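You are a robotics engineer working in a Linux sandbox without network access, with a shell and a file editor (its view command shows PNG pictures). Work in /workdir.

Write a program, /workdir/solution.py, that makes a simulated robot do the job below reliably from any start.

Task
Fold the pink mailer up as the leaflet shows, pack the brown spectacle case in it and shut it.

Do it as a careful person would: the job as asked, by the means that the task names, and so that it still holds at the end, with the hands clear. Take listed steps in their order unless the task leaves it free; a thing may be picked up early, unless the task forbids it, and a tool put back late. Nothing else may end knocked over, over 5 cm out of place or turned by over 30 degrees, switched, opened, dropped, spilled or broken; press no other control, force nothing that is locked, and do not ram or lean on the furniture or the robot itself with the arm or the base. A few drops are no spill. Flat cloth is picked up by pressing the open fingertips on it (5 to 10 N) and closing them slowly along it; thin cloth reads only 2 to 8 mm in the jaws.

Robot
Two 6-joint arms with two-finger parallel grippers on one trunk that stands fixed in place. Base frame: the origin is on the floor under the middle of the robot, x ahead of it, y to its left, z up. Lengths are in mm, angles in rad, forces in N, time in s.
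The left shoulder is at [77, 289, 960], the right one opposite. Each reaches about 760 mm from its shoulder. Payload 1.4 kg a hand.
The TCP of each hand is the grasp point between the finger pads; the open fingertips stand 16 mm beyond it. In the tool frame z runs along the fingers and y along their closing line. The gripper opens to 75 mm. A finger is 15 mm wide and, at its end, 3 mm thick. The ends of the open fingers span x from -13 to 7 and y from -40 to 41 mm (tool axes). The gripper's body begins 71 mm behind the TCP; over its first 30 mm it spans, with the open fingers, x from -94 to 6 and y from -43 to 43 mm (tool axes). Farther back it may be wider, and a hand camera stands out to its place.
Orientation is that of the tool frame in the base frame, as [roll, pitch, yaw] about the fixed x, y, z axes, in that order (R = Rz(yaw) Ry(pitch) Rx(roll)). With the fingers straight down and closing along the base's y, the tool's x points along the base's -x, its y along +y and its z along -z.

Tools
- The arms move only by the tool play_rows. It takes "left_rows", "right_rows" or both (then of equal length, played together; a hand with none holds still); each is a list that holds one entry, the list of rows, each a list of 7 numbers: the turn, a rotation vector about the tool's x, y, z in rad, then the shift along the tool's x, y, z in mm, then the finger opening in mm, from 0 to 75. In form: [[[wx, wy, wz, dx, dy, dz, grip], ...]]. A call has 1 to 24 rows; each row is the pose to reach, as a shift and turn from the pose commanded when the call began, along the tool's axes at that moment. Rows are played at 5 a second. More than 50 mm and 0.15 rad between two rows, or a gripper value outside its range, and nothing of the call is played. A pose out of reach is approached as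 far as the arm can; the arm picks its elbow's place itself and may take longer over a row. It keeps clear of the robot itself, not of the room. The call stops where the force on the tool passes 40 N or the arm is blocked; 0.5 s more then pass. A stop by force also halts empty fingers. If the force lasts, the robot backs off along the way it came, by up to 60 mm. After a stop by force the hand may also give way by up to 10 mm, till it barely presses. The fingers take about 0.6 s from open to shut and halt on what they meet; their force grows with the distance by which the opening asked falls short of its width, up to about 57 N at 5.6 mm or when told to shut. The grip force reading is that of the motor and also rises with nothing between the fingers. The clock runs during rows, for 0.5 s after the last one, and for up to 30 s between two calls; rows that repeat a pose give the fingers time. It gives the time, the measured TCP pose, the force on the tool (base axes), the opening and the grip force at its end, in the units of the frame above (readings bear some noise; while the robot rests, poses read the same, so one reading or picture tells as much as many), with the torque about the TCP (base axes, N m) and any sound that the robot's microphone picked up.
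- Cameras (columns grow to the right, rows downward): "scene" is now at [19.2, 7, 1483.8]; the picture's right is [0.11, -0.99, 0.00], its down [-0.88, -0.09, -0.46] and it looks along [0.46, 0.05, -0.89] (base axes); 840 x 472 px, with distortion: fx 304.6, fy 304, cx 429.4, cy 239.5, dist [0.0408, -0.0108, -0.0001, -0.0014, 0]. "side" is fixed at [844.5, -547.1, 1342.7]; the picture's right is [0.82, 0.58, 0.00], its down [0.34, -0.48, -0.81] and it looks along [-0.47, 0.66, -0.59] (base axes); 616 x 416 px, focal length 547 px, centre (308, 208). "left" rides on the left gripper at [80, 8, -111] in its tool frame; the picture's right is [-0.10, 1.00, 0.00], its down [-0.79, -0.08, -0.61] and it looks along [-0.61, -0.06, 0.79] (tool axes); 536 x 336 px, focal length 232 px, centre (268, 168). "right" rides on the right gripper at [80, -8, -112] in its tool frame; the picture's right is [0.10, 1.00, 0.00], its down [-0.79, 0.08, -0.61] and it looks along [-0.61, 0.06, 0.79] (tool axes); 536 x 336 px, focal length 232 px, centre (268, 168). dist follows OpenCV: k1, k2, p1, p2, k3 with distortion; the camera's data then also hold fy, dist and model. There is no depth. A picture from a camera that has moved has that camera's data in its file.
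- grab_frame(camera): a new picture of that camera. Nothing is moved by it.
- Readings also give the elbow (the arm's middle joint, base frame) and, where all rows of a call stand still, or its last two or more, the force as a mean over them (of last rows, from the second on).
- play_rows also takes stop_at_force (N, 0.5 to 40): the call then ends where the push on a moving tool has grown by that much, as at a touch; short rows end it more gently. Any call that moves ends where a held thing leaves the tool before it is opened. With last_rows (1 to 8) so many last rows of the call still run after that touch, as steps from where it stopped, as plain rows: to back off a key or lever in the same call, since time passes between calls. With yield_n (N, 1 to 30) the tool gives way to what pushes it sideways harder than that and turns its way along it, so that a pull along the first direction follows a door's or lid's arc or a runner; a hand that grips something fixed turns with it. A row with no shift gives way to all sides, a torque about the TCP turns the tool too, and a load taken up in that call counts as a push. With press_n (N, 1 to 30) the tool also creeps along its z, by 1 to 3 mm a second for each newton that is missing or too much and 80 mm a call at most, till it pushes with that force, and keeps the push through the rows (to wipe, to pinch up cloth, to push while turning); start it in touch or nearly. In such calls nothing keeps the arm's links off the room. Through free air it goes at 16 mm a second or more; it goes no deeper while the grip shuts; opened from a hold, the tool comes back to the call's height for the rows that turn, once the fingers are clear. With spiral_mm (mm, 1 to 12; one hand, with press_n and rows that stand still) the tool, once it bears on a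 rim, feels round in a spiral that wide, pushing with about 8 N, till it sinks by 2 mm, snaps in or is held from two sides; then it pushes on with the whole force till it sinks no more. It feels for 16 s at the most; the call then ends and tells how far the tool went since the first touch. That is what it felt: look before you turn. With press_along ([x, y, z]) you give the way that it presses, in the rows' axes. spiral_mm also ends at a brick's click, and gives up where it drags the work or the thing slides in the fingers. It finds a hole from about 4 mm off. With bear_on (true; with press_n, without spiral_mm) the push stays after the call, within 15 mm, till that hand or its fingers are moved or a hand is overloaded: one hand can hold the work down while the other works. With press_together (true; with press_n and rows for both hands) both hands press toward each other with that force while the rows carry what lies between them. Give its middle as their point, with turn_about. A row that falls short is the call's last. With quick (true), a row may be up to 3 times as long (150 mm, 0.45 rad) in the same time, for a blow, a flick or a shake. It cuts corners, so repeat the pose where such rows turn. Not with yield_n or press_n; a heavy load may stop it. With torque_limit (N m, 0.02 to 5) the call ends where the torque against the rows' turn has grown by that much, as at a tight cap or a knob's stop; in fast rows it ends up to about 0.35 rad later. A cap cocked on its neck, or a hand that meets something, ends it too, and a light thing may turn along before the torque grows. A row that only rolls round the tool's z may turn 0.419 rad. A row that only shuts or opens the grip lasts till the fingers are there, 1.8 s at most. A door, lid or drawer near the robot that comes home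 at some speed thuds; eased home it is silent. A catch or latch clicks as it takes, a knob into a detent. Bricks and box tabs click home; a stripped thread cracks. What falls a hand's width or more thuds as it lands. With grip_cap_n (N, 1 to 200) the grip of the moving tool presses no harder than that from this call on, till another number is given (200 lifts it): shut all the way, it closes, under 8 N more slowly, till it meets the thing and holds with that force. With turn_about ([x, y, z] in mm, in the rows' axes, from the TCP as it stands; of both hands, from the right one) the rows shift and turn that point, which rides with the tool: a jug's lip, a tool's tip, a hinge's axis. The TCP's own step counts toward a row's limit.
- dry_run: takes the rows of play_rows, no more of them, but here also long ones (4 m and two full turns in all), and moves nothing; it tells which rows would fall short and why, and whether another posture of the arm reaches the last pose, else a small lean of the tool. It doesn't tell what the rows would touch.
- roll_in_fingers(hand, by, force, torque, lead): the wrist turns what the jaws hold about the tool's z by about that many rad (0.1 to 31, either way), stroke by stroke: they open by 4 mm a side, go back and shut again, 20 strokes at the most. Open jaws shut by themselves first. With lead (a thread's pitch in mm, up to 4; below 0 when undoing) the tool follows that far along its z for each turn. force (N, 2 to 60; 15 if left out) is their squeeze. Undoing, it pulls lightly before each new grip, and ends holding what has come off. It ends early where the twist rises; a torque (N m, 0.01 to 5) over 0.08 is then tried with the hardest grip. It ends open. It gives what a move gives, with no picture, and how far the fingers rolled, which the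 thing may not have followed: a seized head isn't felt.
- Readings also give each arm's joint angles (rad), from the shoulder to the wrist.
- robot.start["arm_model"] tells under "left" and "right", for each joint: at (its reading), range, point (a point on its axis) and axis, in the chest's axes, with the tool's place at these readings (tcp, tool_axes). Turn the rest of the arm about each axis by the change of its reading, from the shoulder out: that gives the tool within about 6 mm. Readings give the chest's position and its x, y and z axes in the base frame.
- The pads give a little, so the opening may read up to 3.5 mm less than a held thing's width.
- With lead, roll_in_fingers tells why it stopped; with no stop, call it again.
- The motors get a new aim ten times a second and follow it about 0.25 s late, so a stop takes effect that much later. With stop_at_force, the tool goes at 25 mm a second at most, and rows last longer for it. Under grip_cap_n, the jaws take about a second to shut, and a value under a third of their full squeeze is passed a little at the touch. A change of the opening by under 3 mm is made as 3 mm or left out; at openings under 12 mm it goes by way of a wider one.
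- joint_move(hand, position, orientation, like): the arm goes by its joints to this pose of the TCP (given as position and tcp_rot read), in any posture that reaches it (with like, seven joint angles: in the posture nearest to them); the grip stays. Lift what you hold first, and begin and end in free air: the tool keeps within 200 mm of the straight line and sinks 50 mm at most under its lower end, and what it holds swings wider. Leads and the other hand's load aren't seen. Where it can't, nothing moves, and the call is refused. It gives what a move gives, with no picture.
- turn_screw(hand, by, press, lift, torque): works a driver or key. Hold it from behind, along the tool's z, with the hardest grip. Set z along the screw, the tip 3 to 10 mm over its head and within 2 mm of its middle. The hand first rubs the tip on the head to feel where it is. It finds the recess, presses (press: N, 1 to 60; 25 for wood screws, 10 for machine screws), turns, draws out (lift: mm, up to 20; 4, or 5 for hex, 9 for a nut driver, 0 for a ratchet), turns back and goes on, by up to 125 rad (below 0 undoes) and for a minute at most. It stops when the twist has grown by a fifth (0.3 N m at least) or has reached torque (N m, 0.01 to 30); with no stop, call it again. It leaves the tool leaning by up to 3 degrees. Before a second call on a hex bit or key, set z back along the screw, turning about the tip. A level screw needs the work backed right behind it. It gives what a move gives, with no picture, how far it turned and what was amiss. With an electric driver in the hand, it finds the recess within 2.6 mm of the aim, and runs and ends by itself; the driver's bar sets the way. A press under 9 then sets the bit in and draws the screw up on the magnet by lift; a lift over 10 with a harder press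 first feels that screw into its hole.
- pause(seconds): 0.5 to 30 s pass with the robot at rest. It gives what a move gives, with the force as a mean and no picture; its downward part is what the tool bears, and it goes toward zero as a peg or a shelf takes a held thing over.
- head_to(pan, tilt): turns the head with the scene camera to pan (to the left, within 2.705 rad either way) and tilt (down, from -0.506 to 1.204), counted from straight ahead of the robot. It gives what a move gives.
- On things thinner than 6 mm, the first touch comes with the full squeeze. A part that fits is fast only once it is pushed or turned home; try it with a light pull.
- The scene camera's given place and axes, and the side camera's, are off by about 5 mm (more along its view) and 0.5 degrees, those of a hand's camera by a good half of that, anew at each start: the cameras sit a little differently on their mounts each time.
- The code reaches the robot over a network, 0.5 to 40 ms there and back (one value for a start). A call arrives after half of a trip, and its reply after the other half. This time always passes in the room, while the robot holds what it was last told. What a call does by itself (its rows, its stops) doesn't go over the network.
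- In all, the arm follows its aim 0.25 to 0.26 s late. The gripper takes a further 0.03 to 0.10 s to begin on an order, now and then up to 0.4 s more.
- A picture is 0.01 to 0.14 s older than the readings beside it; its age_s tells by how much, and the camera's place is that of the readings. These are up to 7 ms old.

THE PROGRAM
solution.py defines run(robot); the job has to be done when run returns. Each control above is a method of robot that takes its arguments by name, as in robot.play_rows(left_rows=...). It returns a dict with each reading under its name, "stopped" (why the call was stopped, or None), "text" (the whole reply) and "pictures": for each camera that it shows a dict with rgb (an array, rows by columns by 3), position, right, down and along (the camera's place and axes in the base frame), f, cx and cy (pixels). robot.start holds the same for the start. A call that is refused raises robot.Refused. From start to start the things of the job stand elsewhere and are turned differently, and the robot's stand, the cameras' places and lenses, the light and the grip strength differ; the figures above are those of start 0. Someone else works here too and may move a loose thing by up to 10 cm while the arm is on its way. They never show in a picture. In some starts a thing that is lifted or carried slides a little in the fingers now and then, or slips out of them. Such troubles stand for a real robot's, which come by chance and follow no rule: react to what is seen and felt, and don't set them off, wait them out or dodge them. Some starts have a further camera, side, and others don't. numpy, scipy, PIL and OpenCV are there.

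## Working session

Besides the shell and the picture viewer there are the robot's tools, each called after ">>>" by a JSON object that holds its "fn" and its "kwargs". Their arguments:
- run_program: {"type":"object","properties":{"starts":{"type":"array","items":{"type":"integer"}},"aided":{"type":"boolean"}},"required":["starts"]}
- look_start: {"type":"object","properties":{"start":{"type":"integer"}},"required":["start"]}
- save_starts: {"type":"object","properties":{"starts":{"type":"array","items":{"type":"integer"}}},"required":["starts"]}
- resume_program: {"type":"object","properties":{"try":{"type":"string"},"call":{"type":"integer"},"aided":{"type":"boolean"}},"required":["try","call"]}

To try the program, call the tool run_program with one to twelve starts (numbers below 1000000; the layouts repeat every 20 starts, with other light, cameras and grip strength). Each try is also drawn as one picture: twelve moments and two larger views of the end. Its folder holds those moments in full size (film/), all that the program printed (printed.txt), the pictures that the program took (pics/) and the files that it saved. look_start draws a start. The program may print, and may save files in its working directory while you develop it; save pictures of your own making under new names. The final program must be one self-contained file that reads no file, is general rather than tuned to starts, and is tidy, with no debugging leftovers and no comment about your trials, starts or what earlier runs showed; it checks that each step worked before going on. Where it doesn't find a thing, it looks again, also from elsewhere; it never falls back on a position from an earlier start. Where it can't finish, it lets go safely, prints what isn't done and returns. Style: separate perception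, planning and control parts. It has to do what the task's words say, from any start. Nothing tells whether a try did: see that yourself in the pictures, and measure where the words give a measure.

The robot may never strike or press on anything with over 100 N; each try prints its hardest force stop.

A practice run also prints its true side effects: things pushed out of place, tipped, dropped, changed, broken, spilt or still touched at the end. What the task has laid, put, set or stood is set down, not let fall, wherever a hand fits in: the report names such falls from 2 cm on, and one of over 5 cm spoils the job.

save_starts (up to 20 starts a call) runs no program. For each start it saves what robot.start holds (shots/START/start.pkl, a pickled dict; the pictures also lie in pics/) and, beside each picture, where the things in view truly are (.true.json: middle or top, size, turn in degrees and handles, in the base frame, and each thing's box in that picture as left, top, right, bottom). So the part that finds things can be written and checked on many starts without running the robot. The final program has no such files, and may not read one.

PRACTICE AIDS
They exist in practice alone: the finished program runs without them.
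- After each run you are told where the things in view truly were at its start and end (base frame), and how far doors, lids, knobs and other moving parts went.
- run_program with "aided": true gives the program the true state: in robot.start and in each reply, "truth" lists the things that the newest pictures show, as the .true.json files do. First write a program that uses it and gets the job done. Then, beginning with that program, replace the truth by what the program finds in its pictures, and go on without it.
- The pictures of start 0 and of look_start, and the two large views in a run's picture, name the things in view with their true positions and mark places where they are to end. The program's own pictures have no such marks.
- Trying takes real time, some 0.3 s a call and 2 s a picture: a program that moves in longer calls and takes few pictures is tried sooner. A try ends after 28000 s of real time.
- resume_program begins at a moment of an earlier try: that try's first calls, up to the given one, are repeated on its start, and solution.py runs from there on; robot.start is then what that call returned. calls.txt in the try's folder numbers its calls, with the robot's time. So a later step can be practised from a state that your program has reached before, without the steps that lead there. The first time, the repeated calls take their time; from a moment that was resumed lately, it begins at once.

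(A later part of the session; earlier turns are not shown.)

```bash
cd /workdir/src; cat p8_steps.py dbg.py dbg_run.py x_a.py x_b.py
```

```text
# ------------------------------------------------------------------ the job


def locate_case(bench):
    """Finds the case from afar, then from near by with the right hand's camera."""
    bench.rest(*SIDES)
    case = find_case(bench.view("scene"))
    if case is None:
        raise Trouble("the case can't be found")
    arm = bench.arms["right"]
    toward = bearing(arm.points[1] - case[:3, 3])
    bench.hands.swing(right=(lookout_joints(arm, case[:3, 3], toward, 360), OPEN))
    near = find_case(bench.view("right"), case[:3, 3])
    return case if near is None else near


def slide_case(bench, goal):
    """A fingertip on its top slides the case to a place on the table."""
    arm = bench.arms["right"]
    for _ in range(4):
        case = locate_case(bench)
        shift = (goal - case[:3, 3]) * [1, 1, 0]
        print('case', case[:2, 3].round(), round(heading(case)), 'goal', goal[:2].round(), TRUTH['C']['centre'], TRUTH['C']['yaw'], TRUTH['C']['tilt'])
        if np.linalg.norm(shift) < 25:
            return
        home, ahead = apply(inverse(case), arm.points[1]), unit(shift) @ case[:3, :3]
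        spot = apply(case, [35 * unit(home)[0], -4 * ahead[1], CASE[2]])
        down, along = drag_ways(arm, np.linspace(spot, spot + shift, 9), 8)
        bench.approach(ROOM, right=down[0])
        bench.hands.follow(ROOM, {"right": down})
        bench.hands.drive(ROOM, {"right": along}, step=10)
        bench.rise(50, "right")
    raise Trouble("the case won't slide to its place")


def slide_blank(bench, work):
    """Two fingertips slide the blank to the work frame."""
    for _ in range(5):
        off = difference(work, bench.frame)
        if abs(off[2]) < 4 and np.linalg.norm(off[3:]) < 15:
            return
        tracks = drag_tracks(bench.arms, bench.table, bench.frame, work)
        plans = {side: drag_ways(bench.arms[side], track, 9) for side, track in tracks.items()}
        bench.approach(ROOM, **{side: down[0] for side, (down, _) in plans.items()})
        bench.hands.follow(ROOM, {side: down for side, (down, _) in plans.items()})
        bench.hands.drive(ROOM, {side: along for side, (_, along) in plans.items()}, step=10)
        bench.rise(60, *SIDES)
        bench.rest(*SIDES)
        bench.frame = find_blank(bench.view("scene"))[0]
        bench.look()
    raise Trouble("the blank won't slide to its place")


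def lift_flap(bench, side, crease, out, width, camera, lean, angle):
    landing = lift_landing(crease, out, width, camera, lean)
    bench.hold(side, landing)
    landed = bench.here(side, landing[0].point)
    bench.move(side, [lift_way(landed, out, tilt) for tilt in (-1.5, -0.5)])
    bench.hands.grip(side, 0, 13, 6)
    rep(bench, side, 'clamp', pad(landing[0].tool[:3, :3], out, bench.hands.width(side)), cams=())
    for tilt in (0.5, 1.5, 2.5, 4, 6, 9, 13, 18, *np.arange(24, angle + 1, 6)):
        way = lift_way(landed, out, tilt)
        if bench.hands.width(side) < 35 or not can_reach(bench.arms[side], [bench.frame @ way.tool]):
            break
        bench.move(side, [way], grip=0, step=2)
    rep(bench, side, 'up', cams=())
    bench.hands.grip(side, OPEN)
    bench.move(side, [lift_way(landed, out, 15, 5), lift_way(landed, out, 15, 0).raised(50)], grip=OPEN)
    bench.look()


def scoop_back_wall(bench):
    """A press on the lifted front wall tips the lid off the table, so that a finger gets under."""
    rests = bench.angles
    hold = holding((-10, -8), 18, 12, 8, -33)
    touch, flat = (at(hold[-1].tool[:3, :3], [-25, -56.5 - 32 * cos(a), BOARD + 32 * sin(a)])
                   for a in (rests["front"], 0))
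    bench.hold("right", [touch.raised(70), touch.raised(8), touch, flat.pushing(-Z * 6)])
    rep(bench, 'right', 'seesaw', cams=('side',))
    under = scoop_ways(rests, [8])[0].shifted([4, -4, 0])
    bench.hold("left", [under.shifted([-90, -40, 90]), under.shifted([-72, -5, 25]), under.shifted([-62, 0, 0]), under])
    rep(bench, 'left', 'under', under.point, cams=('side',))
    bench.move("right", [flat, touch.raised(15), hold[-1].raised(45), *hold[1:]])
    rep(bench, 'right', 'hold', cams=('side',))
    bench.drive(left=scoop_ways(rests, [20, 32, 44, 56, 68, 78, 86, 88]))
    rep(bench, 'left', 'end', under.point, cams=('side',))
    back = scoop_ways({**rests, "back": 43}, [70, 55, 43])
    clear = back[-1].shifted([0, 10, -10])
    bench.move("left", [*back, clear, clear.shifted([-85, -10, 25]), clear.shifted([-100, -40, 80])])
    bench.leave("right")
    bench.look()


def raise_back_wall(bench):
    """Folds the back wall far over; the holding hand steps out from under the lid for the last part."""
    rests = bench.angles
    rest = rests["back"]
    hold = holding((20, -33), 18, 11, 28, -42)
    aside = [hold[2], hold[2].shifted([15, 0, 5]), hold[2].shifted([160, 0, 22])]
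    bench.hold("right", hold)
    ways = back_wall_ways(rests, [*np.linspace(rest - 8, 110, 8), 118, 125, 131, 135])
    behind = ways[0].shifted(np.array([0, sin(rest), -cos(rest)]) * np.interp(rest, [45, 80], [26, 10]) + Z * 4)
    bench.hold("left", [behind.shifted([-100, -40, 80]), behind.shifted([-80, -5, 15]), behind])
    bench.drive(left=ways, right=braced(hold[-1], ways))
    bench.move("right", aside)
    rep(bench, 'left', 'aside', cams=())
    bench.drive(left=back_wall_ways(rests, [142, 149, 155, 160, 164, 164]))
    rep(bench, 'left', 'end', cams=())
    back = back_wall_ways({**rests, "back": 90}, [148, 134, 122, 110, 99, 88])
    bench.move("left", back[:2])
    bench.move("right", [*aside[::-1], hold[-1]])
    rep(bench, 'left', 'in', cams=())
    bench.move("left", [*back[2:], back[-1].shifted([0, 22, 0]), back[-1].shifted([0, 40, 35]), back[-1].shifted([-110, 25, 60])])
    bench.leave("right")
    bench.look()


def raise_front_wall(bench):
    rests = bench.angles
    hold = holding((0, 13), 19, 182, -26, -8)
    ways = front_wall_ways(rests, [*np.linspace(rests["front"], 130, 10), 140, 148, 156, 163, 168, 168])
    bench.hold("left", hold)
    bench.hold("right", [ways[0].shifted([0, -30, 70]), ways[0].shifted([0, -14, 3]), ways[0].shifted([0, -3, 0])])
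    bench.drive(right=ways, left=braced(hold[-1], ways))
    rep(bench, 'right', 'end', cams=())
    back = front_wall_ways({**rests, "front": 90}, [145, 130, 115, 100, 88])
    bench.move_both(right=back, left=[hold[-1]])
    bench.move("right", [back[-1].shifted([0, -15, 5]), back[-1].shifted([20, -25, 70])])
    bench.leave("left")
    bench.look()


def fold_ears(bench, side, ears):
    """One hand holds the base while the other bends ears in far enough to stay."""
    rests = dict(bench.angles)
    bench.hold(OTHER[side], holding(*EAR_HOLDS[OTHER[side]]))
    for ear in ears:
        ways = ear_ways(rests, ear, [*np.linspace(rests[ear] - 20, 140, 9), 152, 158])
        if ear == ears[0]:
            bench.approach(**{side: ways[0].backed(100)})
        bench.move(side, [ways[0].backed(100), ways[0].backed(0)])
        bench.drive(**{side: ways[1:]})
        rep(bench, side, 'end', cams=('side',))
        rests[ear] = 78
        back = ear_ways(rests, ear, [140, 120, 100])
        bench.move(side, [*back, back[-1].backed(100)])
    bench.leave(OTHER[side])
    bench.look()


def crease_side_wall(bench, side):
    """Breaks in the creases at the outer wall's top and foot, which the softer third one would spare."""
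    bench.hold(OTHER[side], holding(*WALL_HOLDS[OTHER[side]]))
    sheathe = sheathe_ways(side)
    bench.hold(side, [sheathe[0].raised(90), sheathe[0].raised(12), sheathe[0]])
    bench.drive(5, **{side: sheathe[1:]})
    bench.hands.grip(side, 0, 45, 5)
    rep(bench, side, 'clamp', sheathe[-1].point)
    for w in crease_ways(side):
        bench.move(side, [w], step=5, grip=0)
        rep(bench, side, 'crease', w.point, cams=())
    bench.hands.grip(side, 30)
    rep(bench, side, 'open', w.point)
    here = bench.here(side)
    bench.move(side, [here.backed(0), here.backed(90)])
    bench.leave(OTHER[side])
    bench.look()


def close_side_wall(bench, side):
    """Stands the outer wall up and rolls the inner one over the ears, till its tabs click."""
    rests, other = bench.angles, OTHER[side]
    if rests[f"{other} outer"] > 80:
        bench.hold(other, holding(*WALL_HOLDS[other]))
    else:
        pin = pinning(rests, other)
        bench.hold(other, pin[:3])
        bench.move(other, pin[3:], step=4)
        rep(bench, other, 'pin', pin[0].point)
    stand = stand_ways(side, np.linspace(rests[f"{side} outer"] - 10, 89, 5))
    bench.hold(side, [stand[0].backed(90), stand[0].backed(0)])
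    bench.drive(4, **{side: stand[1:] + roll_over_ways(side)})
    for cap in (10, 25):
        bench.hands.grip(side, 0, cap, 6)
        rep(bench, side, 'squeeze', stand[0].point)
    bench.hands.grip(side, 30)
    rep(bench, side, 'open', stand[0].point)
    here = bench.here(side)
    bench.move(side, [here, here.raised(70), here.raised(70).backed(50)])
    bench.leave(other)
    bench.look()

import pickle, time
np.set_printoptions(suppress=True, linewidth=200)
LOG = []
TRUE_NAMES = {'front wall': 'front', 'back wall': 'back', 'lid': 'lid', 'tuck flap': 'tuck'}
for _s in SIDES:
    TRUE_NAMES.update({f'{_s} outer wall': f'{_s} outer', f'{_s} wall top': f'{_s} top', f'{_s} inner wall': f'{_s} inner', f'{_s} front ear': f'{_s} front ear', f'{_s} back ear': f'{_s} back ear', f'{_s} lid wing': f'{_s} wing'})
def true_frame(truth):
    m = [t for t in truth or [] if t['name'] == 'pink mailer']
    return on_table(*m[0]['centre'][:2], m[0]['yaw']) if m else None
MID = {n: np.r_[(np.min(p[3], 0) + np.max(p[3], 0)) / 2, 0] for n, p in PANELS.items()}
def true_angles(truth):
    seen = {TRUE_NAMES[t['name'][12:]]: t for t in truth or [] if t['name'][12:] in TRUE_NAMES and 'now' in t}
    A = {k: t['now'] for k, t in seen.items()}; F = true_frame(truth)
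    stale = [n for n in NAMES[1:] if n not in A and any(carries(n, k) for k in seen)]
    if stale and F is not None:
        old = TRUTH.get('A', {})
        def res(x):
            P = panel_poses({**A, **dict(zip(stale, x))})
            return np.r_[np.concatenate([apply(F @ P[NAMES.index(k)], MID[k]) - t['centre'] for k, t in seen.items()]), .02 * (x - [old.get(n, 0) for n in stale])]
        A.update(zip(stale, least_squares(res, [old.get(n, 0) + .1 for n in stale]).x))
    return A
def slim(r): return {k: v for k, v in r.items() if k not in ('pictures', 'text', 'truth')}
def dump(robot): pickle.dump(dict(log=LOG, start=robot.start), open('log.pkl', 'wb'))
TRUTH = {}
SHORT = {n: ''.join(w[0] for w in n.split()).upper() if ' ' in n else n for n in NAMES}
def rep(b, side, label, point=TIP, cams=('side',)):
    h = b.hands
    for c in cams:
        r = b.robot.grab_frame(camera=c); TRUTH['F'] = true_frame(r['truth']) if true_frame(r['truth']) is not None else TRUTH.get('F')
        TRUTH.setdefault('A', {}).update(true_angles(r['truth']))
    if not cams:
        t = h.reading.get('truth'); TRUTH.setdefault('A', {}).update(true_angles(t))
        if true_frame(t) is not None: TRUTH['F'] = true_frame(t)
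    G = inverse(b.frame); T = G @ h.tool(side); want = G @ h.arms[side].true_pose(h.goal[side]); d = difference(b.frame, TRUTH['off'] @ TRUTH['F'])
    print(f"{label:8s}{side[0]} t{h.reading['clock']:.0f} tip", apply(T, point).round(0), 'err', (apply(T, point) - apply(want, point)).round(0), 'rot', round(np.linalg.norm(difference(want, T)[:3])), 'f', (G[:3, :3] @ h.reading[side + '_contact_force']).round(0),
          f"w{h.width(side):.0f}/{h.reading[side + '_grasp_force']:.0f}N", 'box', d[2:5].round(0), ' '.join(f'{SHORT[k]}={v:.0f}' for k, v in TRUTH['A'].items() if abs(v) > 1.5))
def state(b, name='state', quiet=False):
    h = b.hands
    d = dict(clock=h.reading['clock'], frame=b.frame, angles=b.angles, table_colour=b.table_colour, errors={s: a.errors for s, a in h.arms.items()}, mounts={s: a.mount for s, a in h.arms.items()}, arms={s: vars(a) for s, a in h.arms.items()},
             hands={k: getattr(h, k) for k in 'commanded sense aim goal load opening'.split()}, truth=dict(TRUTH), extra={k: v for k, v in vars(b).items() if k not in ('robot', 'hands', 'shot', 'views', 'arms', 'entries')})
    pickle.dump(d, open(name + '.pkl', 'wb')); quiet or print('STATE', name, 'clock', h.reading['clock'])
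class Counted:
    def __init__(s, robot): s._r = robot
    def __getattr__(s, k):
        a = getattr(s._r, k)
        if k in ('start', 'Refused'): return a
        def f(*x, **y):
            TRUTH['calls'] = TRUTH.get('calls', 0) + 1
            return a(*x, **y)
        return f
def restore(robot, path, call=None, cls=None):
    robot = Counted(robot)
    d = pickle.load(open(path, 'rb')); cls = cls or Aided; b = cls.__new__(cls); h = Hands.__new__(Hands)
    ref = Hands(type('R', (), dict(start=pickle.load(open('/workdir/shots/0/start.pkl', 'rb'))))); vars(h).update(vars(ref))
    h.robot, h.reading = robot, robot.start; vars(h).update(d['hands'])
    for s in SIDES: vars(h.arms[s]).update(d['arms'][s])
    b.entries = {}; vars(b).update(d['extra']); b.robot, b.hands, b.arms = robot, h, h.arms; TRUTH.update(d['truth']); TRUTH['calls'] = call or TRUTH['calls']
    assert abs(d.get('clock', robot.start['clock']) - robot.start['clock']) < .3, 'wrong call'
    return b
def fmt(A): return ' '.join(f'{SHORT[k]}={v:.0f}' for k, v in A.items() if abs(v) > 1.5)
class Aided(Bench):
    """frame by vision, angles by truth; logs each look"""
    def __init__(self, robot): Bench.__init__(self, Counted(robot))
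    def view(self, camera):
        v = Bench.view(self, camera); t = self.shot.get('truth')
        TRUTH.setdefault('A', {}).update(true_angles(t)); TRUTH['T'] = t
        if true_frame(t) is not None: TRUTH['F'] = true_frame(t)
        for c in t or []:
            if c['name'] == 'brown spectacle case': TRUTH['C'] = c
        return v
    def survey(self):
        Bench.survey(self); TRUTH['off'] = self.frame @ inverse(TRUTH['F'])
    def estimate(self, views, shift):
        before = self.frame, dict(self.angles)
        if 'side' in self.robot.start['pictures'] or TRUTH.get('side', 1):
            try: TRUTH['A'].update(true_angles(self.robot.grab_frame(camera='side')['truth']))
            except self.robot.Refused: TRUTH['side'] = 0; TRUTH['calls'] -= 1
        self.angles = dict(TRUTH['A']); self.frame = ref = TRUTH['off'] @ TRUTH['F']
        fit = Bench.estimate(self, views, 5)
        n = TRUTH['n'] = TRUTH.get('n', 0) + 1
        pickle.dump(dict(views=[(v.picture, v.camera, v.table_colour, v.free) for v in views], before=before, frame=self.frame, angles=self.angles, truth=TRUTH['T']), open(f'look{n:02d}.pkl', 'wb'))
        print(f"LOOK{n} call {TRUTH.get('calls')} t{self.hands.reading['clock']:.0f} at {self.frame[0,3]:.0f},{self.frame[1,3]:.0f},{heading(self.frame):.0f} moved", difference(before[0], self.frame)[2:5].round(0), 'vs', difference(ref, self.frame)[2:5].round(0), f'{fit.share:.2f}', fmt(self.angles))
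        state(self, f's{n:02d}', quiet=True)
        return fit
def _on_step(h, side, frame, way, extra):
    if not TRUTH.get('verbose') or not way.drive.any(): return
    t = h.reading.get('truth'); A = TRUTH.setdefault('A', {}); old = dict(A); A.update(true_angles(t))
    if true_frame(t) is not None: TRUTH['F'] = true_frame(t)
    p = apply(inverse(frame) @ h.tool(side), way.point)
    print(f"  {side[0]}", p.round(0), 'err', (p - way.place()).round(0), f'F{np.linalg.norm(way.force):.0f}{extra:+.0f}', 'box', difference(frame, TRUTH['off'] @ TRUTH['F'])[2:5].round(0), ' '.join(f'{SHORT[k]}={v:.0f}' for k, v in A.items() if abs(v - old.get(k, 0)) > .7))
Hands.on_step = _on_step

def _on_reply(h):
    extra = [l for l in h.reading['text'].split('\n') if not l.startswith(('clock', 'left_', 'right_', 'chest', 'head', 'left joints', 'right joints', 'stops so far'))]
    if extra: print('  !!', f"t{h.reading['clock']:.0f}", extra)
    if TRUTH.get('both'): print('     ', *[(s[0], np.round(h.reading[s + '_position']), np.round(h.reading[s + '_contact_force'])) for s in SIDES])
Hands.on_reply = _on_reply

import builtins
def print(*a, **k):
    with open('out.txt', 'a') as f: builtins.print(*a, **k, file=f)
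def run(robot):
    b = Aided(robot); b.survey()
    try:
        work = work_frame(b.table); print('work', work[:2, 3])
        slide_case(b, apply(work, [314, 104, 0]))
    except Trouble as e: print('TROUBLE', e)
    try:
        slide_blank(b, work)
        for k in range(4):
            if b.angles.get('front', 0) < 15: lift_flap(b, 'left', (-40, -56.5), -Y, 51.5, 180, 20, 42)
        for side, s in SIDES.items():
            for k in range(3):
                if b.angles.get(side + ' inner', 0) < 14: lift_flap(b, side, (-149.5 * s, 0), -X * s, 57, 270, 15, 48)
        TRUTH['verbose'] = 1
        scoop_back_wall(b)
        raise_back_wall(b)
        raise_front_wall(b)
    except Trouble as e: print('TROUBLE', e)
def run(robot):
    b = bench = restore(robot, '/workdir/runs/047_start0/s14.pkl')
    try:
        TRUTH['verbose'] = 1; TRUTH['both'] = 0
        side, other = 'right', 'left'
        clamp = ear_clamp_ways(other)
        bench.hold(other, clamp[:4])
        bench.hands.grip(other, 0, 10, 6)
        rep(bench, other, 'clamp')
        bench.move(other, clamp[4:], step=3, grip=0)
        rep(bench, other, 'wiped')
        bench.hands.grip(other, 0, 30, 3)
        rests = bench.angles
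        stand = stand_ways(side, np.linspace(rests[f"{side} outer"] - 10, 89, 5))
        bench.hold(side, [stand[0].backed(90), stand[0].backed(0)])
        bench.drive(4, **{side: stand[1:] + roll_over_ways(side)})
        for cap in (10, 25):
            bench.hands.grip(side, 0, cap, 6)
            rep(bench, side, 'squeeze', stand[0].point)
        state(b, 'sq'); print(TRUTH['calls'])
        here = bench.here(side)
        for f in (10, 20):
            bench.move(side, [here.pushing(-Z * f)], grip=0, grip_cap_n=12)
            rep(bench, side, 'wipe', stand[0].point)
        bench.move(side, [bench.here(side)], grip=0)
        bench.hands.grip(side, 30)
        rep(bench, side, 'open', stand[0].point)
    except Trouble as e: print('TROUBLE', e)
```

```bash
cd /workdir/src; cat p4_vision.py chk.py dry.py lib.py
```

```text
# ------------------------------------------------------------------ perception


def image_of(picture, points):
    """The pixels at which points in the camera's frame show."""
    depth = np.maximum(points[..., 2], 1)
    x, y = points[..., 0] / depth, points[..., 1] / depth
    if "dist" in picture:
        k1, k2, p1, p2 = picture["dist"][:4]
        r2 = np.minimum(x * x + y * y, 4)
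        gain = 1 + k1 * r2 + k2 * r2 * r2
        x, y = (x * gain + 2 * p1 * x * y + p2 * (r2 + 2 * x * x),
                y * gain + p1 * (r2 + 2 * y * y) + 2 * p2 * x * y)
    return np.stack([picture["cx"] + picture["f"] * x,
                     picture["cy"] + picture.get("fy", picture["f"]) * y], -1) - 0.5


class View:
    """One picture with its camera."""

    def __init__(self, picture, camera, table_colour=None):
        self.picture, self.camera, self.slack = picture, camera, np.full(6, 1e-3)
        self.rgb = cv2.GaussianBlur(picture["rgb"].astype(np.float32), (0, 0), 0.7) + 4
        self.chroma = np.log(self.rgb[..., [0, 2]] / self.rgb[..., [1]])
        self.free = np.ones(self.rgb.shape[:2], np.uint8)
        self.table_colour = self.find_table_colour() if table_colour is None else table_colour
        red, blue = np.moveaxis(self.chroma - self.table_colour, -1, 0)
        self.red, self.blue = red, blue
        self.pink = np.clip(np.minimum(red / 0.2, blue / 0.13), 0, 1).astype(np.float32)
        dark = (self.rgb[..., 1] < 0.4 * np.percentile(self.rgb[..., 1], 90)) & (red < 0.15)
        dark = cv2.morphologyEx(dark.astype(np.uint8), cv2.MORPH_OPEN, np.ones((5, 5)))
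        self.free[cv2.dilate(dark, np.ones((3, 3))) > 0] = 0

    def project(self, points):
        return image_of(self.picture, apply(inverse(self.camera), points))

    def hide(self, points):
        """Leaves out the part of the picture that the hull of the points covers."""
        local = apply(inverse(self.camera), points)
        local = local[local[:, 2] > 10]
        if len(local) > 2:
            hull = cv2.convexHull(np.round(image_of(self.picture, local)).astype(np.int32))
            cv2.fillConvexPoly(self.free, hull, 0)
            cv2.polylines(self.free, [hull], True, 0, 7)

    @staticmethod
    def sample(image, pixels, outside=0.0):
        return map_coordinates(image, [pixels[..., 1], pixels[..., 0]], order=1, cval=outside)

    def from_above(self, image, height=0.0):
        """The image as a map of the table, one cell for each point of GRID."""
        return self.sample(image.astype(np.float32), self.project(GRID + Z * height))

    def find_table_colour(self):
        green = self.from_above(self.rgb[..., 1])
        lit = green > 0.6 * np.percentile(green[green > 0], 90)
        colours = np.stack([self.from_above(self.chroma[..., k])[lit] for k in (0, 1)], -1)
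        colours = colours[np.abs(colours - [0.06, -0.14]).max(1) < 0.16]
        return np.median(colours, 0)


CELL = 4.0
GRID = np.stack(np.meshgrid(np.arange(-100, 1000, CELL), np.arange(-560, 700, CELL), [TABLE_Z],
                            indexing="ij"), -1)[:, :, 0]


def cell_of(points):
    return (points[..., :2] - GRID[0, 0, :2]) / CELL


def find_blank(view, yaws=range(-180, 180, 3)):
    """Matches the flat blank's shape on the table: its frame and the share of it that is seen."""
    pink = view.from_above(view.pink * view.free, BOARD)
    bare = view.from_above((np.hypot(view.red, view.blue) < 0.1) & (view.rgb[..., 1] > 70)
                           & (view.free > 0), BOARD)
    span = np.arange(-BLANK_REACH - 20, BLANK_REACH + 21, CELL)
    around = np.stack(np.meshgrid(span, span, [0], indexing="ij"), -1)[:, :, 0]
    best = (-np.inf, None)
    for yaw in yaws:
        inside = (panel_at(around @ turn(Z, yaw)) >= 0).astype(np.float32)
        ring = cv2.dilate(inside, np.ones((11, 11))) - inside
        score = (cv2.filter2D(pink, -1, inside - ring, borderType=cv2.BORDER_CONSTANT)
                 - cv2.filter2D(bare, -1, inside, borderType=cv2.BORDER_CONSTANT)) / inside.sum()
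        if score.max() > best[0]:
            x, y, _ = GRID[np.unravel_index(score.argmax(), score.shape)]
            best = (score.max(), on_table(x, y, yaw))
    return best[1], best[0]


class Outline:
    """The mailer's edges that a view should show, for a guess at its frame and angles."""

    def __init__(self, view, frame, angles):
        poses = panel_poses(angles)
        eye = apply(inverse(frame), view.camera[:3, 3])
        facing = np.sign([apply(inverse(p), eye)[2] for p in poses])
        flat = EDGE_POINT + Z * BOARD / 2 * facing[EDGE_PANEL, None]

        def place(points):
            return place_points(poses, EDGE_PANEL, points)

        def show(points):
            return view.project(apply(frame, place(points)))

        pixels = show(flat)
        along = show(flat + 0.5 * np.cross(Z, EDGE_NORMAL)) - pixels
        normals = along[:, ::-1] * [1, -1] / (np.linalg.norm(along, axis=1)[:, None] + 1e-9)
        spread = ((show(flat + 0.5 * EDGE_NORMAL) - pixels) * normals).sum(1) * 2
        normals *= np.sign(spread)[:, None]
        mm_a_pixel = 1 / np.maximum(np.abs(spread), 0.02)[:, None]
        ahead = apply(inverse(view.camera) @ frame, place(flat))[:, 2] > 20
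        seen = (ahead & (np.abs(spread) > 0.1) & (view.sample(view.free, pixels) > 0)
                & (first_hit(poses, eye, place(flat - EDGE_NORMAL)) == EDGE_PANEL))
        behind = np.maximum(*[first_hit(poses, eye, place(flat + EDGE_NORMAL * (1 + k * mm_a_pixel)))
                              for k in (1, 3)])
        self.panel, self.flat, self.behind = EDGE_PANEL[seen], flat[seen], behind[seen]
        self.pixels, self.normals = pixels[seen], normals[seen]


def place_points(poses, panels, points):
    return np.einsum("nij,nj->ni", poses[panels, :3, :3], points) + poses[panels, :3, 3]


def find_pink_rims(view, pixels, normals, reach):
    """Along each normal, the step from pink to something else: whether found, and how far off."""
    steps = np.arange(-reach - 3, reach + 3.1, 0.5)
    line = pixels[:, None] + normals[:, None] * steps[:, None]
    pink, free = view.sample(view.pink, line), view.sample(view.free, line)
    tint = view.sample(view.rgb[..., 0] - view.rgb[..., 1] * np.exp(view.table_colour[0]), line)
    inner, outer = (pink[:, :-12] + pink[:, 2:-10]) / 2, (pink[:, 12:] + pink[:, 10:-2]) / 2
    usable = (inner > 0.65) & (outer < 0.45) & (free[:, :-12] > 0) & (free[:, 12:] > 0)
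    fall = np.maximum(tint[:, 5:-7] - tint[:, 7:-5], 0) * usable
    offsets = steps[6:-6]
    best = (fall * np.exp(-0.5 * (offsets / reach) ** 2)).argmax(1)
    fall = np.maximum(tint[:, 5:-7] - tint[:, 7:-5], 0) * (np.abs(offsets - offsets[best, None]) <= 2)
    found = usable[np.arange(len(best)), best] & (fall.max(1) > 2.5)
    return found, (fall ** 2 * offsets).sum(1) / ((fall ** 2).sum(1) + 1e-9)


class Fit:
    """Lays the mailer's outline on one or more views.

    spread is how far its frame may be off (turns, then shifts, in its own axes);
    loose names the angles to fit as well, each with how far it may be off.
    """

    def __init__(self, views, frame, angles, spread, loose=None, reaches=(16, 8, 4, 2.5)):
        self.views, self.start, self.guess, self.loose = views, frame, angles, loose or {}
        spread = np.concatenate([spread, list(self.loose.values())] + [v.slack for v in views])
        self.x = np.zeros(len(spread))
        self.place()
        for reach in reaches:
            matches = [self.match(k, reach) for k in range(len(views))]
            for _ in range(4):
                parts = [self.misses(k, *match[:4]) for k, match in enumerate(matches)]
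                miss, slopes = (np.concatenate(part) for part in zip(*parts))
                weighted = slopes.T / (max(reach / 4, 1.0) ** 2 + (2 * miss) ** 2)
                self.information = weighted @ slopes
                self.x -= np.linalg.solve(self.information + np.diag(spread ** -2.0),
                                          weighted @ miss + self.x / spread ** 2)
                self.place()
        self.share = (np.abs(miss) < 1.2).sum() / max(sum(match[4] for match in matches), 50)
        self.doubt = np.sqrt(np.diag(np.linalg.inv(self.information + np.diag(spread ** -2.0))))

    def place(self):
        frame, folds, cameras = np.split(self.x, [6, 6 + len(self.loose)])
        self.frame = self.start @ nudge(frame)
        self.angles = {**self.guess, **{name: self.guess.get(name, 0) + change
                                        for name, change in zip(self.loose, folds)}}
        self.poses = panel_poses(self.angles)
        self.cameras = [view.camera @ nudge(change)
                        for view, change in zip(self.views, cameras.reshape(-1, 6))]

    def match(self, k, reach):
        """The outline's points that are found in a view, where, and how many were sought."""
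        view = self.views[k]
        outline = Outline(view, view.camera @ inverse(self.cameras[k]) @ self.frame, self.angles)
        rim = np.flatnonzero(outline.behind < 0)
        found, offsets = find_pink_rims(view, outline.pixels[rim], outline.normals[rim], reach)
        use = rim[found]
        goals = outline.pixels[use] + outline.normals[use] * offsets[found, None]
        return outline.panel[use], outline.flat[use], goals, outline.normals[use], len(rim)

    def misses(self, k, panels, flat, goals, normals):
        """By how many pixels the matched points are off, and how that changes with the fit."""
        def off(points):
            return ((image_of(self.views[k].picture, points) - goals) * normals).sum(1)

        def twist(points, gradient):
            return np.c_[np.radians(np.cross(points, gradient)), gradient]

        points, seen_from = place_points(self.poses, panels, flat), inverse(self.cameras[k]) @ self.frame
        local = apply(seen_from, points)
        gradient = np.stack([off(local + 0.1 * e) - off(local) for e in (X, Y, Z)], -1) / 0.1
        slopes = np.zeros((len(points), len(self.x)))
        slopes[:, :6] = twist(points, gradient @ seen_from[:3, :3])
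        creases, axes = crease_lines(self.poses)
        for column, j in enumerate(map(NAMES.index, self.loose), 6):
            slopes[:, column] = CARRIES[j, panels] * np.radians(
                np.cross(points - creases[j], slopes[:, 3:6]) @ axes[j])
        first = 6 + len(self.loose) + 6 * k
        slopes[:, first:first + 6] = -twist(local, gradient)
        return off(local), slopes


def find_table(view, frame):
    """A map of how far inside the table's top each point of GRID lies."""
    green = view.from_above(view.rgb[..., 1])
    bare = view.from_above(np.hypot(view.red, view.blue) < 0.09) > 0.5
    covered = view.from_above((view.pink > 0.3) | (view.red > 0.25)) > 0.5
    top = (bare & (green > 0.55 * np.percentile(green[bare], 80))) | covered
    top = cv2.morphologyEx(top.astype(np.uint8), cv2.MORPH_CLOSE, np.ones((4, 4)))
    labels = cv2.connectedComponents(cv2.morphologyEx(top, cv2.MORPH_OPEN, np.ones((9, 9))))[1]
    top = binary_fill_holes(labels == labels[tuple(cell_of(frame[:3, 3]).astype(int))])
    return distance_transform_edt(top) * CELL


def least_margin(table, points):
    return map_coordinates(table, cell_of(points).T, order=1).min()


def case_hull():
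    """Points on the spectacle case, whose edges are rounded."""
    ball = [(cos(a) * cos(b), sin(a) * cos(b), sin(b))
            for a in range(0, 360, 30) for b in range(-90, 91, 30)]
    return np.array([Z * CASE[2] / 2 + np.sign(np.round(p, 3) + 1e-4) * (CASE / 2 - 11)
                     + np.multiply(p, 11) for p in ball])


CASE_HULL = case_hull()


def find_case(view, near=None):
    """The spectacle case's frame on the table, fitted to a brown patch; None if none fits."""
    brown = ((view.red > 0.26) & (view.blue < -0.06) & (view.free > 0)).astype(np.uint8)
    brown = cv2.morphologyEx(brown, cv2.MORPH_CLOSE, np.ones((5, 5)))
    count, labels = cv2.connectedComponents(brown)
    cells = view.sample(labels, np.round(view.project(GRID + Z * CASE[2] / 2)))
    ways = np.array([(cos(a), sin(a)) for a in range(0, 360, 10)])
    best = (np.inf, None)
    for label in range(1, count):
        spots = GRID[cells == label][:, :2]
        if not 0.6 < len(spots) * CELL ** 2 / (CASE[0] * CASE[1]) < 3:
            continue
        if near is not None and np.linalg.norm(spots.mean(0) - near[:2]) > 200:
            continue
        extent = (np.argwhere(labels == label)[:, ::-1] @ ways.T).max(0)

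        def misses(x):
            return (view.project(apply(on_table(*x), CASE_HULL)) @ ways.T).max(0) - extent

        along = np.linalg.svd(spots - spots.mean(0), full_matrices=False)[2][0]
        x = least_squares(misses, [*spots.mean(0), bearing(along)], loss="soft_l1").x
        scale = np.linalg.norm(on_table(*x)[:3, 3] - view.camera[:3, 3]) / view.picture["f"]
        miss = np.abs(misses(x)).mean() * scale
        if miss < min(best[0], 7):
            best = (miss, on_table(*x))
    return best[1]


def find_apexes(arm, pictures):
    """The pixels at which the open fingers' dark tips end in the hand's own pictures."""
    grey = np.median([picture["rgb"].mean(-1) for picture in pictures], 0)
    steps = np.stack(np.meshgrid(*[np.arange(-14, 14.1, 0.25)] * 2), -1)
    apexes = []
    for guess in image_of(pictures[0], apply(inverse(arm.mount), APEXES)):
        patch = View.sample(grey, guess + steps)
        dark = steps[patch < np.percentile(patch, [3, 70]).mean()]
        top = dark[dark[:, 1] < dark[:, 1].min() + 1.5]
        apexes.append(guess + [top[:, 0].mean(), top[:, 1].min()])
    return np.array(apexes)


class Sighting:
    """The flat blank as a hand's camera saw it."""

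    def __init__(self, joints, view, fit):
        self.joints, self.picture = joints, view.picture
        self.blank = inverse(view.camera) @ fit.frame
        doubt = (4 * np.linalg.inv(fit.information[:6, :6] + 1e-6 * np.eye(6))
                 + np.diag([0.15] * 3 + [0.7] * 3) ** 2)
        self.weight = np.linalg.cholesky(np.linalg.inv(doubt)).T


def calibrate(arms, sightings, frame):
    """Finds both arms' errors from their sightings of the blank, and returns its frame."""
    apexes = {side: find_apexes(arm, [s.picture for s in sightings[side]])
              for side, arm in arms.items()}

    def misses(x):
        now, result = frame @ nudge(np.r_[0, 0, x[:3], 0]), [x[:3] / [3, 10, 10]]
        for (side, arm), errors in zip(arms.items(), x[3:].reshape(2, -1)):
            arm.errors = errors
            tips = image_of(sightings[side][0].picture, apply(inverse(arm.true_mount()), APEXES))
            result += [errors / arm.ERROR_SPREAD, (tips - apexes[side]).ravel() / 0.5]
            result += [s.weight @ difference(s.blank, inverse(arm.true_camera(s.joints)) @ now)
                       for s in sightings[side]]
        return np.concatenate(result)

    guess = np.zeros(3 + 2 * len(Arm.ERROR_SPREAD))
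    best = least_squares(misses, guess, loss="soft_l1", f_scale=2, max_nfev=15).x
    return frame @ nudge(np.r_[0, 0, best[:3], 0]), np.sqrt(np.mean(misses(best) ** 2))


exec(open('/workdir/src/lib.py').read())
from scipy.spatial import ConvexHull
ST0=pickle.load(open('/workdir/shots/0/start.pkl','rb'))
def box_(x,y,z): return np.array([(a,b,c) for a in x for b in y for c in z],float)
def dense(V,step=14):
    H=ConvexHull(V);P=[V]
    for a,b in {tuple(sorted((s[i],s[(i+1)%3]))) for s in H.simplices for i in range(3)}:
        n=int(np.linalg.norm(V[a]-V[b])/step)
        if n:P.append(V[a]+(V[b]-V[a])*((np.arange(n)+1)/(n+1))[:,None])
    return np.vstack(P),np.unique(H.equations.round(4),axis=0)
_c={}
def parts(side,op):
    k=(side,round(op/4))
    if k not in _c:
        y=8*SIDES[side]
        _c[k]=[dense(V) for V in(finger_corners(1,op),finger_corners(-1,op),PALM.astype(float),box_((-82,-5),(-32,32),(-90,-190)),box_((55,100),(y-22,y+22),(-84,-135)),box_((-5,55),(-20,20),(-95,-130)))]
    return _c[k]
_lk,_X=pickle.load(open('/workdir/dev/spheres.pkl','rb'));_m=(_X[:,3]>13);_lk,_X=_lk[_m],_X[_m]
def spheres(ch):
    T,P,A=ch;z=T[:3,2]
    def fr(o,x,y): x=unit(x);y=unit(y-x*(y@x));return pose(np.c_[x,y,np.cross(x,y)],o)
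    Fs=np.array([T,fr(P[5],A[4],np.cross(z,A[4])),fr(P[3],A[4],A[3]),fr(P[3],P[3]-P[2],A[3])])
    C=np.einsum('kij,kj->ki',Fs[_lk,:3,:3],_X[:,:3])+Fs[_lk,:3,3]
    return np.vstack([C,P[3],P[4],P[5],(P[4]+P[5])/2]),np.r_[_X[:,3],38,34,34,34]
def sdist(side,op,T,pts,skip=None):
    L=apply(inverse(T),pts)
    return np.min([(L@E[:,:3].T+E[:,3]).max(1) for k,(_,E) in enumerate(parts(side,op)) if k!=skip],0)
_g=np.stack(np.meshgrid(np.arange(-210,211,7.),np.arange(-110,265,7.),[0.],indexing='ij'),-1).reshape(-1,3);_l=panel_at(_g)
PP=np.vstack([_g[_l>=0],EDGE_POINT]);PL=np.r_[_l[_l>=0],EDGE_PANEL]
def check(F,ways,angles,q0=None,ignore=()):
    """ways {side: Way in box frame} -> dict of clearances"""
    out={};geo={};q={}
    pts=place_points(panel_poses(angles),PL,PP)
    for s,w in ways.items():
        arm=ARMS[s];q[s],miss=arm.solve(F@w.tool,(q0 or Q0)[s]);ch=arm.chain(q[s]);op=w.opening or 0
        out[s[0]+'lim']=np.degrees(min((q[s]-arm.limits[0]).min(),(arm.limits[1]-q[s]).min(),2.95-q[s][2],q[s][2]-.35)) if miss<1 else -miss
        P=apply(F@w.tool,np.vstack([p for p,_ in parts(s,op)]));C,R=spheres(ch);geo[s]=(P,C,R,op,F@w.tool)
        beam=lambda p:np.linalg.norm(np.maximum(np.c_[p[:,0]-185,p[:,2]-845],0),axis=1)+np.minimum(np.maximum(p[:,0]-185,p[:,2]-845),0)
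        out[s[0]+'beam']=min(beam(P).min(),(beam(C)-R).min())
        leaf=lambda p:np.maximum((545+max(F[1,3]+20,0)*1.05+.5*(p[:,2]-740)-p@INWARD)*.9,p[:,2]-1060)
        out[s[0]+'leaf']=min(leaf(P).min(),(leaf(C)-R).min())
        loc=apply(inverse(F@w.tool),P);out[s[0]+'tab']=min(P[loc[:,2]<-10,2].min(),(C[:,2]-R).min())-740
        d=np.minimum(sdist(s,op,w.tool,pts,(0 if w.point[1]>0 else 1) if getattr(w,'skip',0) else None),(np.linalg.norm(apply(F,pts)[:,None]-C,axis=2)-R).min(1))-1.4
        for i,n in enumerate(NAMES):
            if n not in ignore and n!='base' and abs(pts[PL==i,2]).max()>4 and d[PL==i].min()<8: out[s[0]+':'+n]=d[PL==i].min()
    if len(geo)==2:
        a,b=geo['left'],geo['right']
        out['arms']=min(sdist('left',a[3],a[4],b[0]).min(),sdist('right',b[3],b[4],a[0]).min(),(sdist('left',a[3],a[4],b[1])-b[2]).min(),(sdist('right',b[3],b[4],a[1])-a[2]).min(),(np.linalg.norm(a[1][:,None]-b[1],axis=2)-a[2][:,None]-b[2]).min())
    return out,q
ARMS={s:Arm(ST0,s) for s in SIDES};Q0={s:ARMS[s].home for s in SIDES}
def report(name,frames,steps,ignore=()):
    """steps: list of (ways, angles)"""
    print('==',name)
    for F in frames:
        worst={};q=None
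        for k,(ways,angles) in enumerate(steps):
            o,qq=check(F,ways,angles,q,ignore);q={**Q0,**(q or {}),**qq}
            for key,v in o.items():
                if key not in worst or v<worst[key][0]: worst[key]=(v,k)
        print(f'  ({F[0,3]:.0f},{F[1,3]:.0f},{heading(F):.0f})',' '.join(f'{key}={v:.0f}@{k}' for key,(v,k) in worst.items() if v<25))
from scipy.optimize import minimize
FR=[on_table(410,-25,-70),on_table(425,85,-70)]
def margin(frames,steps,ignore,cap=22):
    v=[]
    for F in frames:
        q=None
        for ways,angles in steps:
            o,qq=check(F,ways,angles,q,ignore);q={**Q0,**(q or {}),**qq}
            v+=[x*(2.5 if ':' in k else 2 if 'tab' in k else 1) for k,x in o.items() if not any(k.endswith(i) for i in ignore)]
    v=np.minimum(np.array(v),cap+20);return -6*np.log(np.exp(-np.maximum(v,-60)/6).sum())
def optimise(name,build,x0,scale,ignore=(),frames=None,n=120,pen=lambda x:0):
    frames=frames or FR;x=np.array(x0,float);sc=np.array(scale,float);rng=np.random.default_rng(0)
    f=lambda x:margin(frames,build(x),ignore)-pen(x);best=f(x);s=1.
    for k in range(n):
        y=x+sc*s*rng.normal(size=len(x))*(rng.random(len(x))<.5);v=f(y)
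        if v>best:x,best,s=y,v,min(s*1.3,1.5)
        else:s=max(s*.95,.25)
    report(f'{name} {x.round(0).astype(int).tolist()} {best:.0f}',frames,build(x),ignore);return x
exec(open('/workdir/src/chk.py').read())
import inspect
def checkq(F,q,ops,angles):
    out={};geo={};pts=place_points(panel_poses(angles),PL,PP)
    for s in q:
        arm=ARMS[s];ch=arm.chain(q[s]);op=ops[s];T=ch[0]
        out[s[0]+'lim']=np.degrees(min((q[s]-arm.limits[0]).min(),(arm.limits[1]-q[s]).min(),2.95-q[s][2],q[s][2]-.35))
        P=apply(T,np.vstack([p for p,_ in parts(s,op)]));C,R=spheres(ch);geo[s]=(P,C,R,op,T)
        beam=lambda p:np.linalg.norm(np.maximum(np.c_[p[:,0]-185,p[:,2]-845],0),axis=1)+np.minimum(np.maximum(p[:,0]-185,p[:,2]-845),0)
        out[s[0]+'beam']=min(beam(P).min(),(beam(C)-R).min())
        leaf=lambda p:np.maximum((545+max(F[1,3]+20,0)*1.05+.5*(p[:,2]-740)-p@INWARD)*.9,p[:,2]-1060)
        out[s[0]+'leaf']=min(leaf(P).min(),(leaf(C)-R).min())
        loc=apply(inverse(T),P);out[s[0]+'tab']=min(P[loc[:,2]<-10,2].min(),(C[:,2]-R).min())-740
        d=np.minimum(sdist(s,op,inverse(F)@T,pts),(np.linalg.norm(apply(F,pts)[:,None]-C,axis=2)-R).min(1))-1.4
        for i,n in enumerate(NAMES):
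            if abs(pts[PL==i,2]).max()>4: out[s[0]+':'+SHORT[n]]=d[PL==i].min()
    a,b=geo['left'],geo['right']
    out['arms']=min(sdist('left',a[3],a[4],b[0]).min(),sdist('right',b[3],b[4],a[0]).min(),(sdist('left',a[3],a[4],b[1])-b[2]).min(),(sdist('right',b[3],b[4],a[1])-a[2]).min(),(np.linalg.norm(a[1][:,None]-b[1],axis=2)-a[2][:,None]-b[2]).min())
    return out
class DryHands(Hands):
    def joints(s,side): return s.goal[side] if hasattr(s,'goal') else s.arms[side].home
    def width(s,side): return s.opening[side] or getattr(s,'fakew',50)
    def on_step(s,*a): pass
    def play(s,paths,**o):
        fr=[f for f in inspect.stack(0) if 'p8_' in f.filename or 'p9_' in f.filename];key=(fr[0].function,fr[0].lineno) if fr else ('?',0)
        if key!=s.key: s.flush();s.key=key
        n=max(map(len,paths.values()))
        for k in range(n):
            for side,p in paths.items(): s.goal[side],s.load[side],s.opening[side]=p[max((k+1)*len(p)//n-1,0)]
            s.n+=1
            if k%2 and k<n-1: continue
            A={**s.b.angles,**(fr[0].frame.f_locals.get('rests',{}) if fr else {})}
            for kk,v in checkq(s.b.frame,s.goal,s.opening,A).items():
                if kk[0] in [x[0] for x in paths] or kk=='arms':
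                    if kk not in s.worst or v<s.worst[kk][0]: s.worst[kk]=(v,s.n)
    def flush(s):
        t=' '.join(f'{k}={v:.0f}@{n}' for k,(v,n) in s.worst.items() if v<(8 if ':' in k else 12 if 'tab' in k or 'lim' in k else 20))
        if t: print(f'  {s.key[0]}:{s.key[1]} n{s.n}',t)
        s.worst={};s.n=0
class Dry(Bench):
    def __init__(b,F,angles):
        b.hands=h=DryHands(type('R',(),dict(start=ST0)));h.b=b;h.key=None;h.worst={};h.n=0;b.arms=h.arms;b.frame=F;b.angles=dict(angles);b.watching=set(SIDES);b.entries={}
        t=apply(F,[0,20,20])
        for s in SIDES: h.goal[s]=lookout_joints(b.arms[s],t,heading(F)+LOOKOUTS[s])
    def look(b,*a,**k):
        b.angles.update(getattr(b,'after',{}));b.withdraw(*SIDES);b.hands.flush()
def rep(*a,**k): pass
def dry(f,angles,*a,after={},frames=None,**k):
    for F in frames or [on_table(410,-20,-74),on_table(428,90,-68)]:
        print(f'== {f.__name__} {a} ({F[0,3]:.0f},{F[1,3]:.0f},{heading(F):.0f})');b=Dry(F,{**dict.fromkeys(NAMES[1:],0),**angles});b.after=after
        try: f(b,*a,**k)
        except Trouble as e: print('TROUBLE',e,b.hands.key)
        b.hands.flush()
import json, glob, os, sys
for _f in sorted(glob.glob('/workdir/src/p[1-9]_*.py')) + ['/workdir/src/dbg.py']: exec(compile(open(_f).read(), _f, 'exec'))
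```

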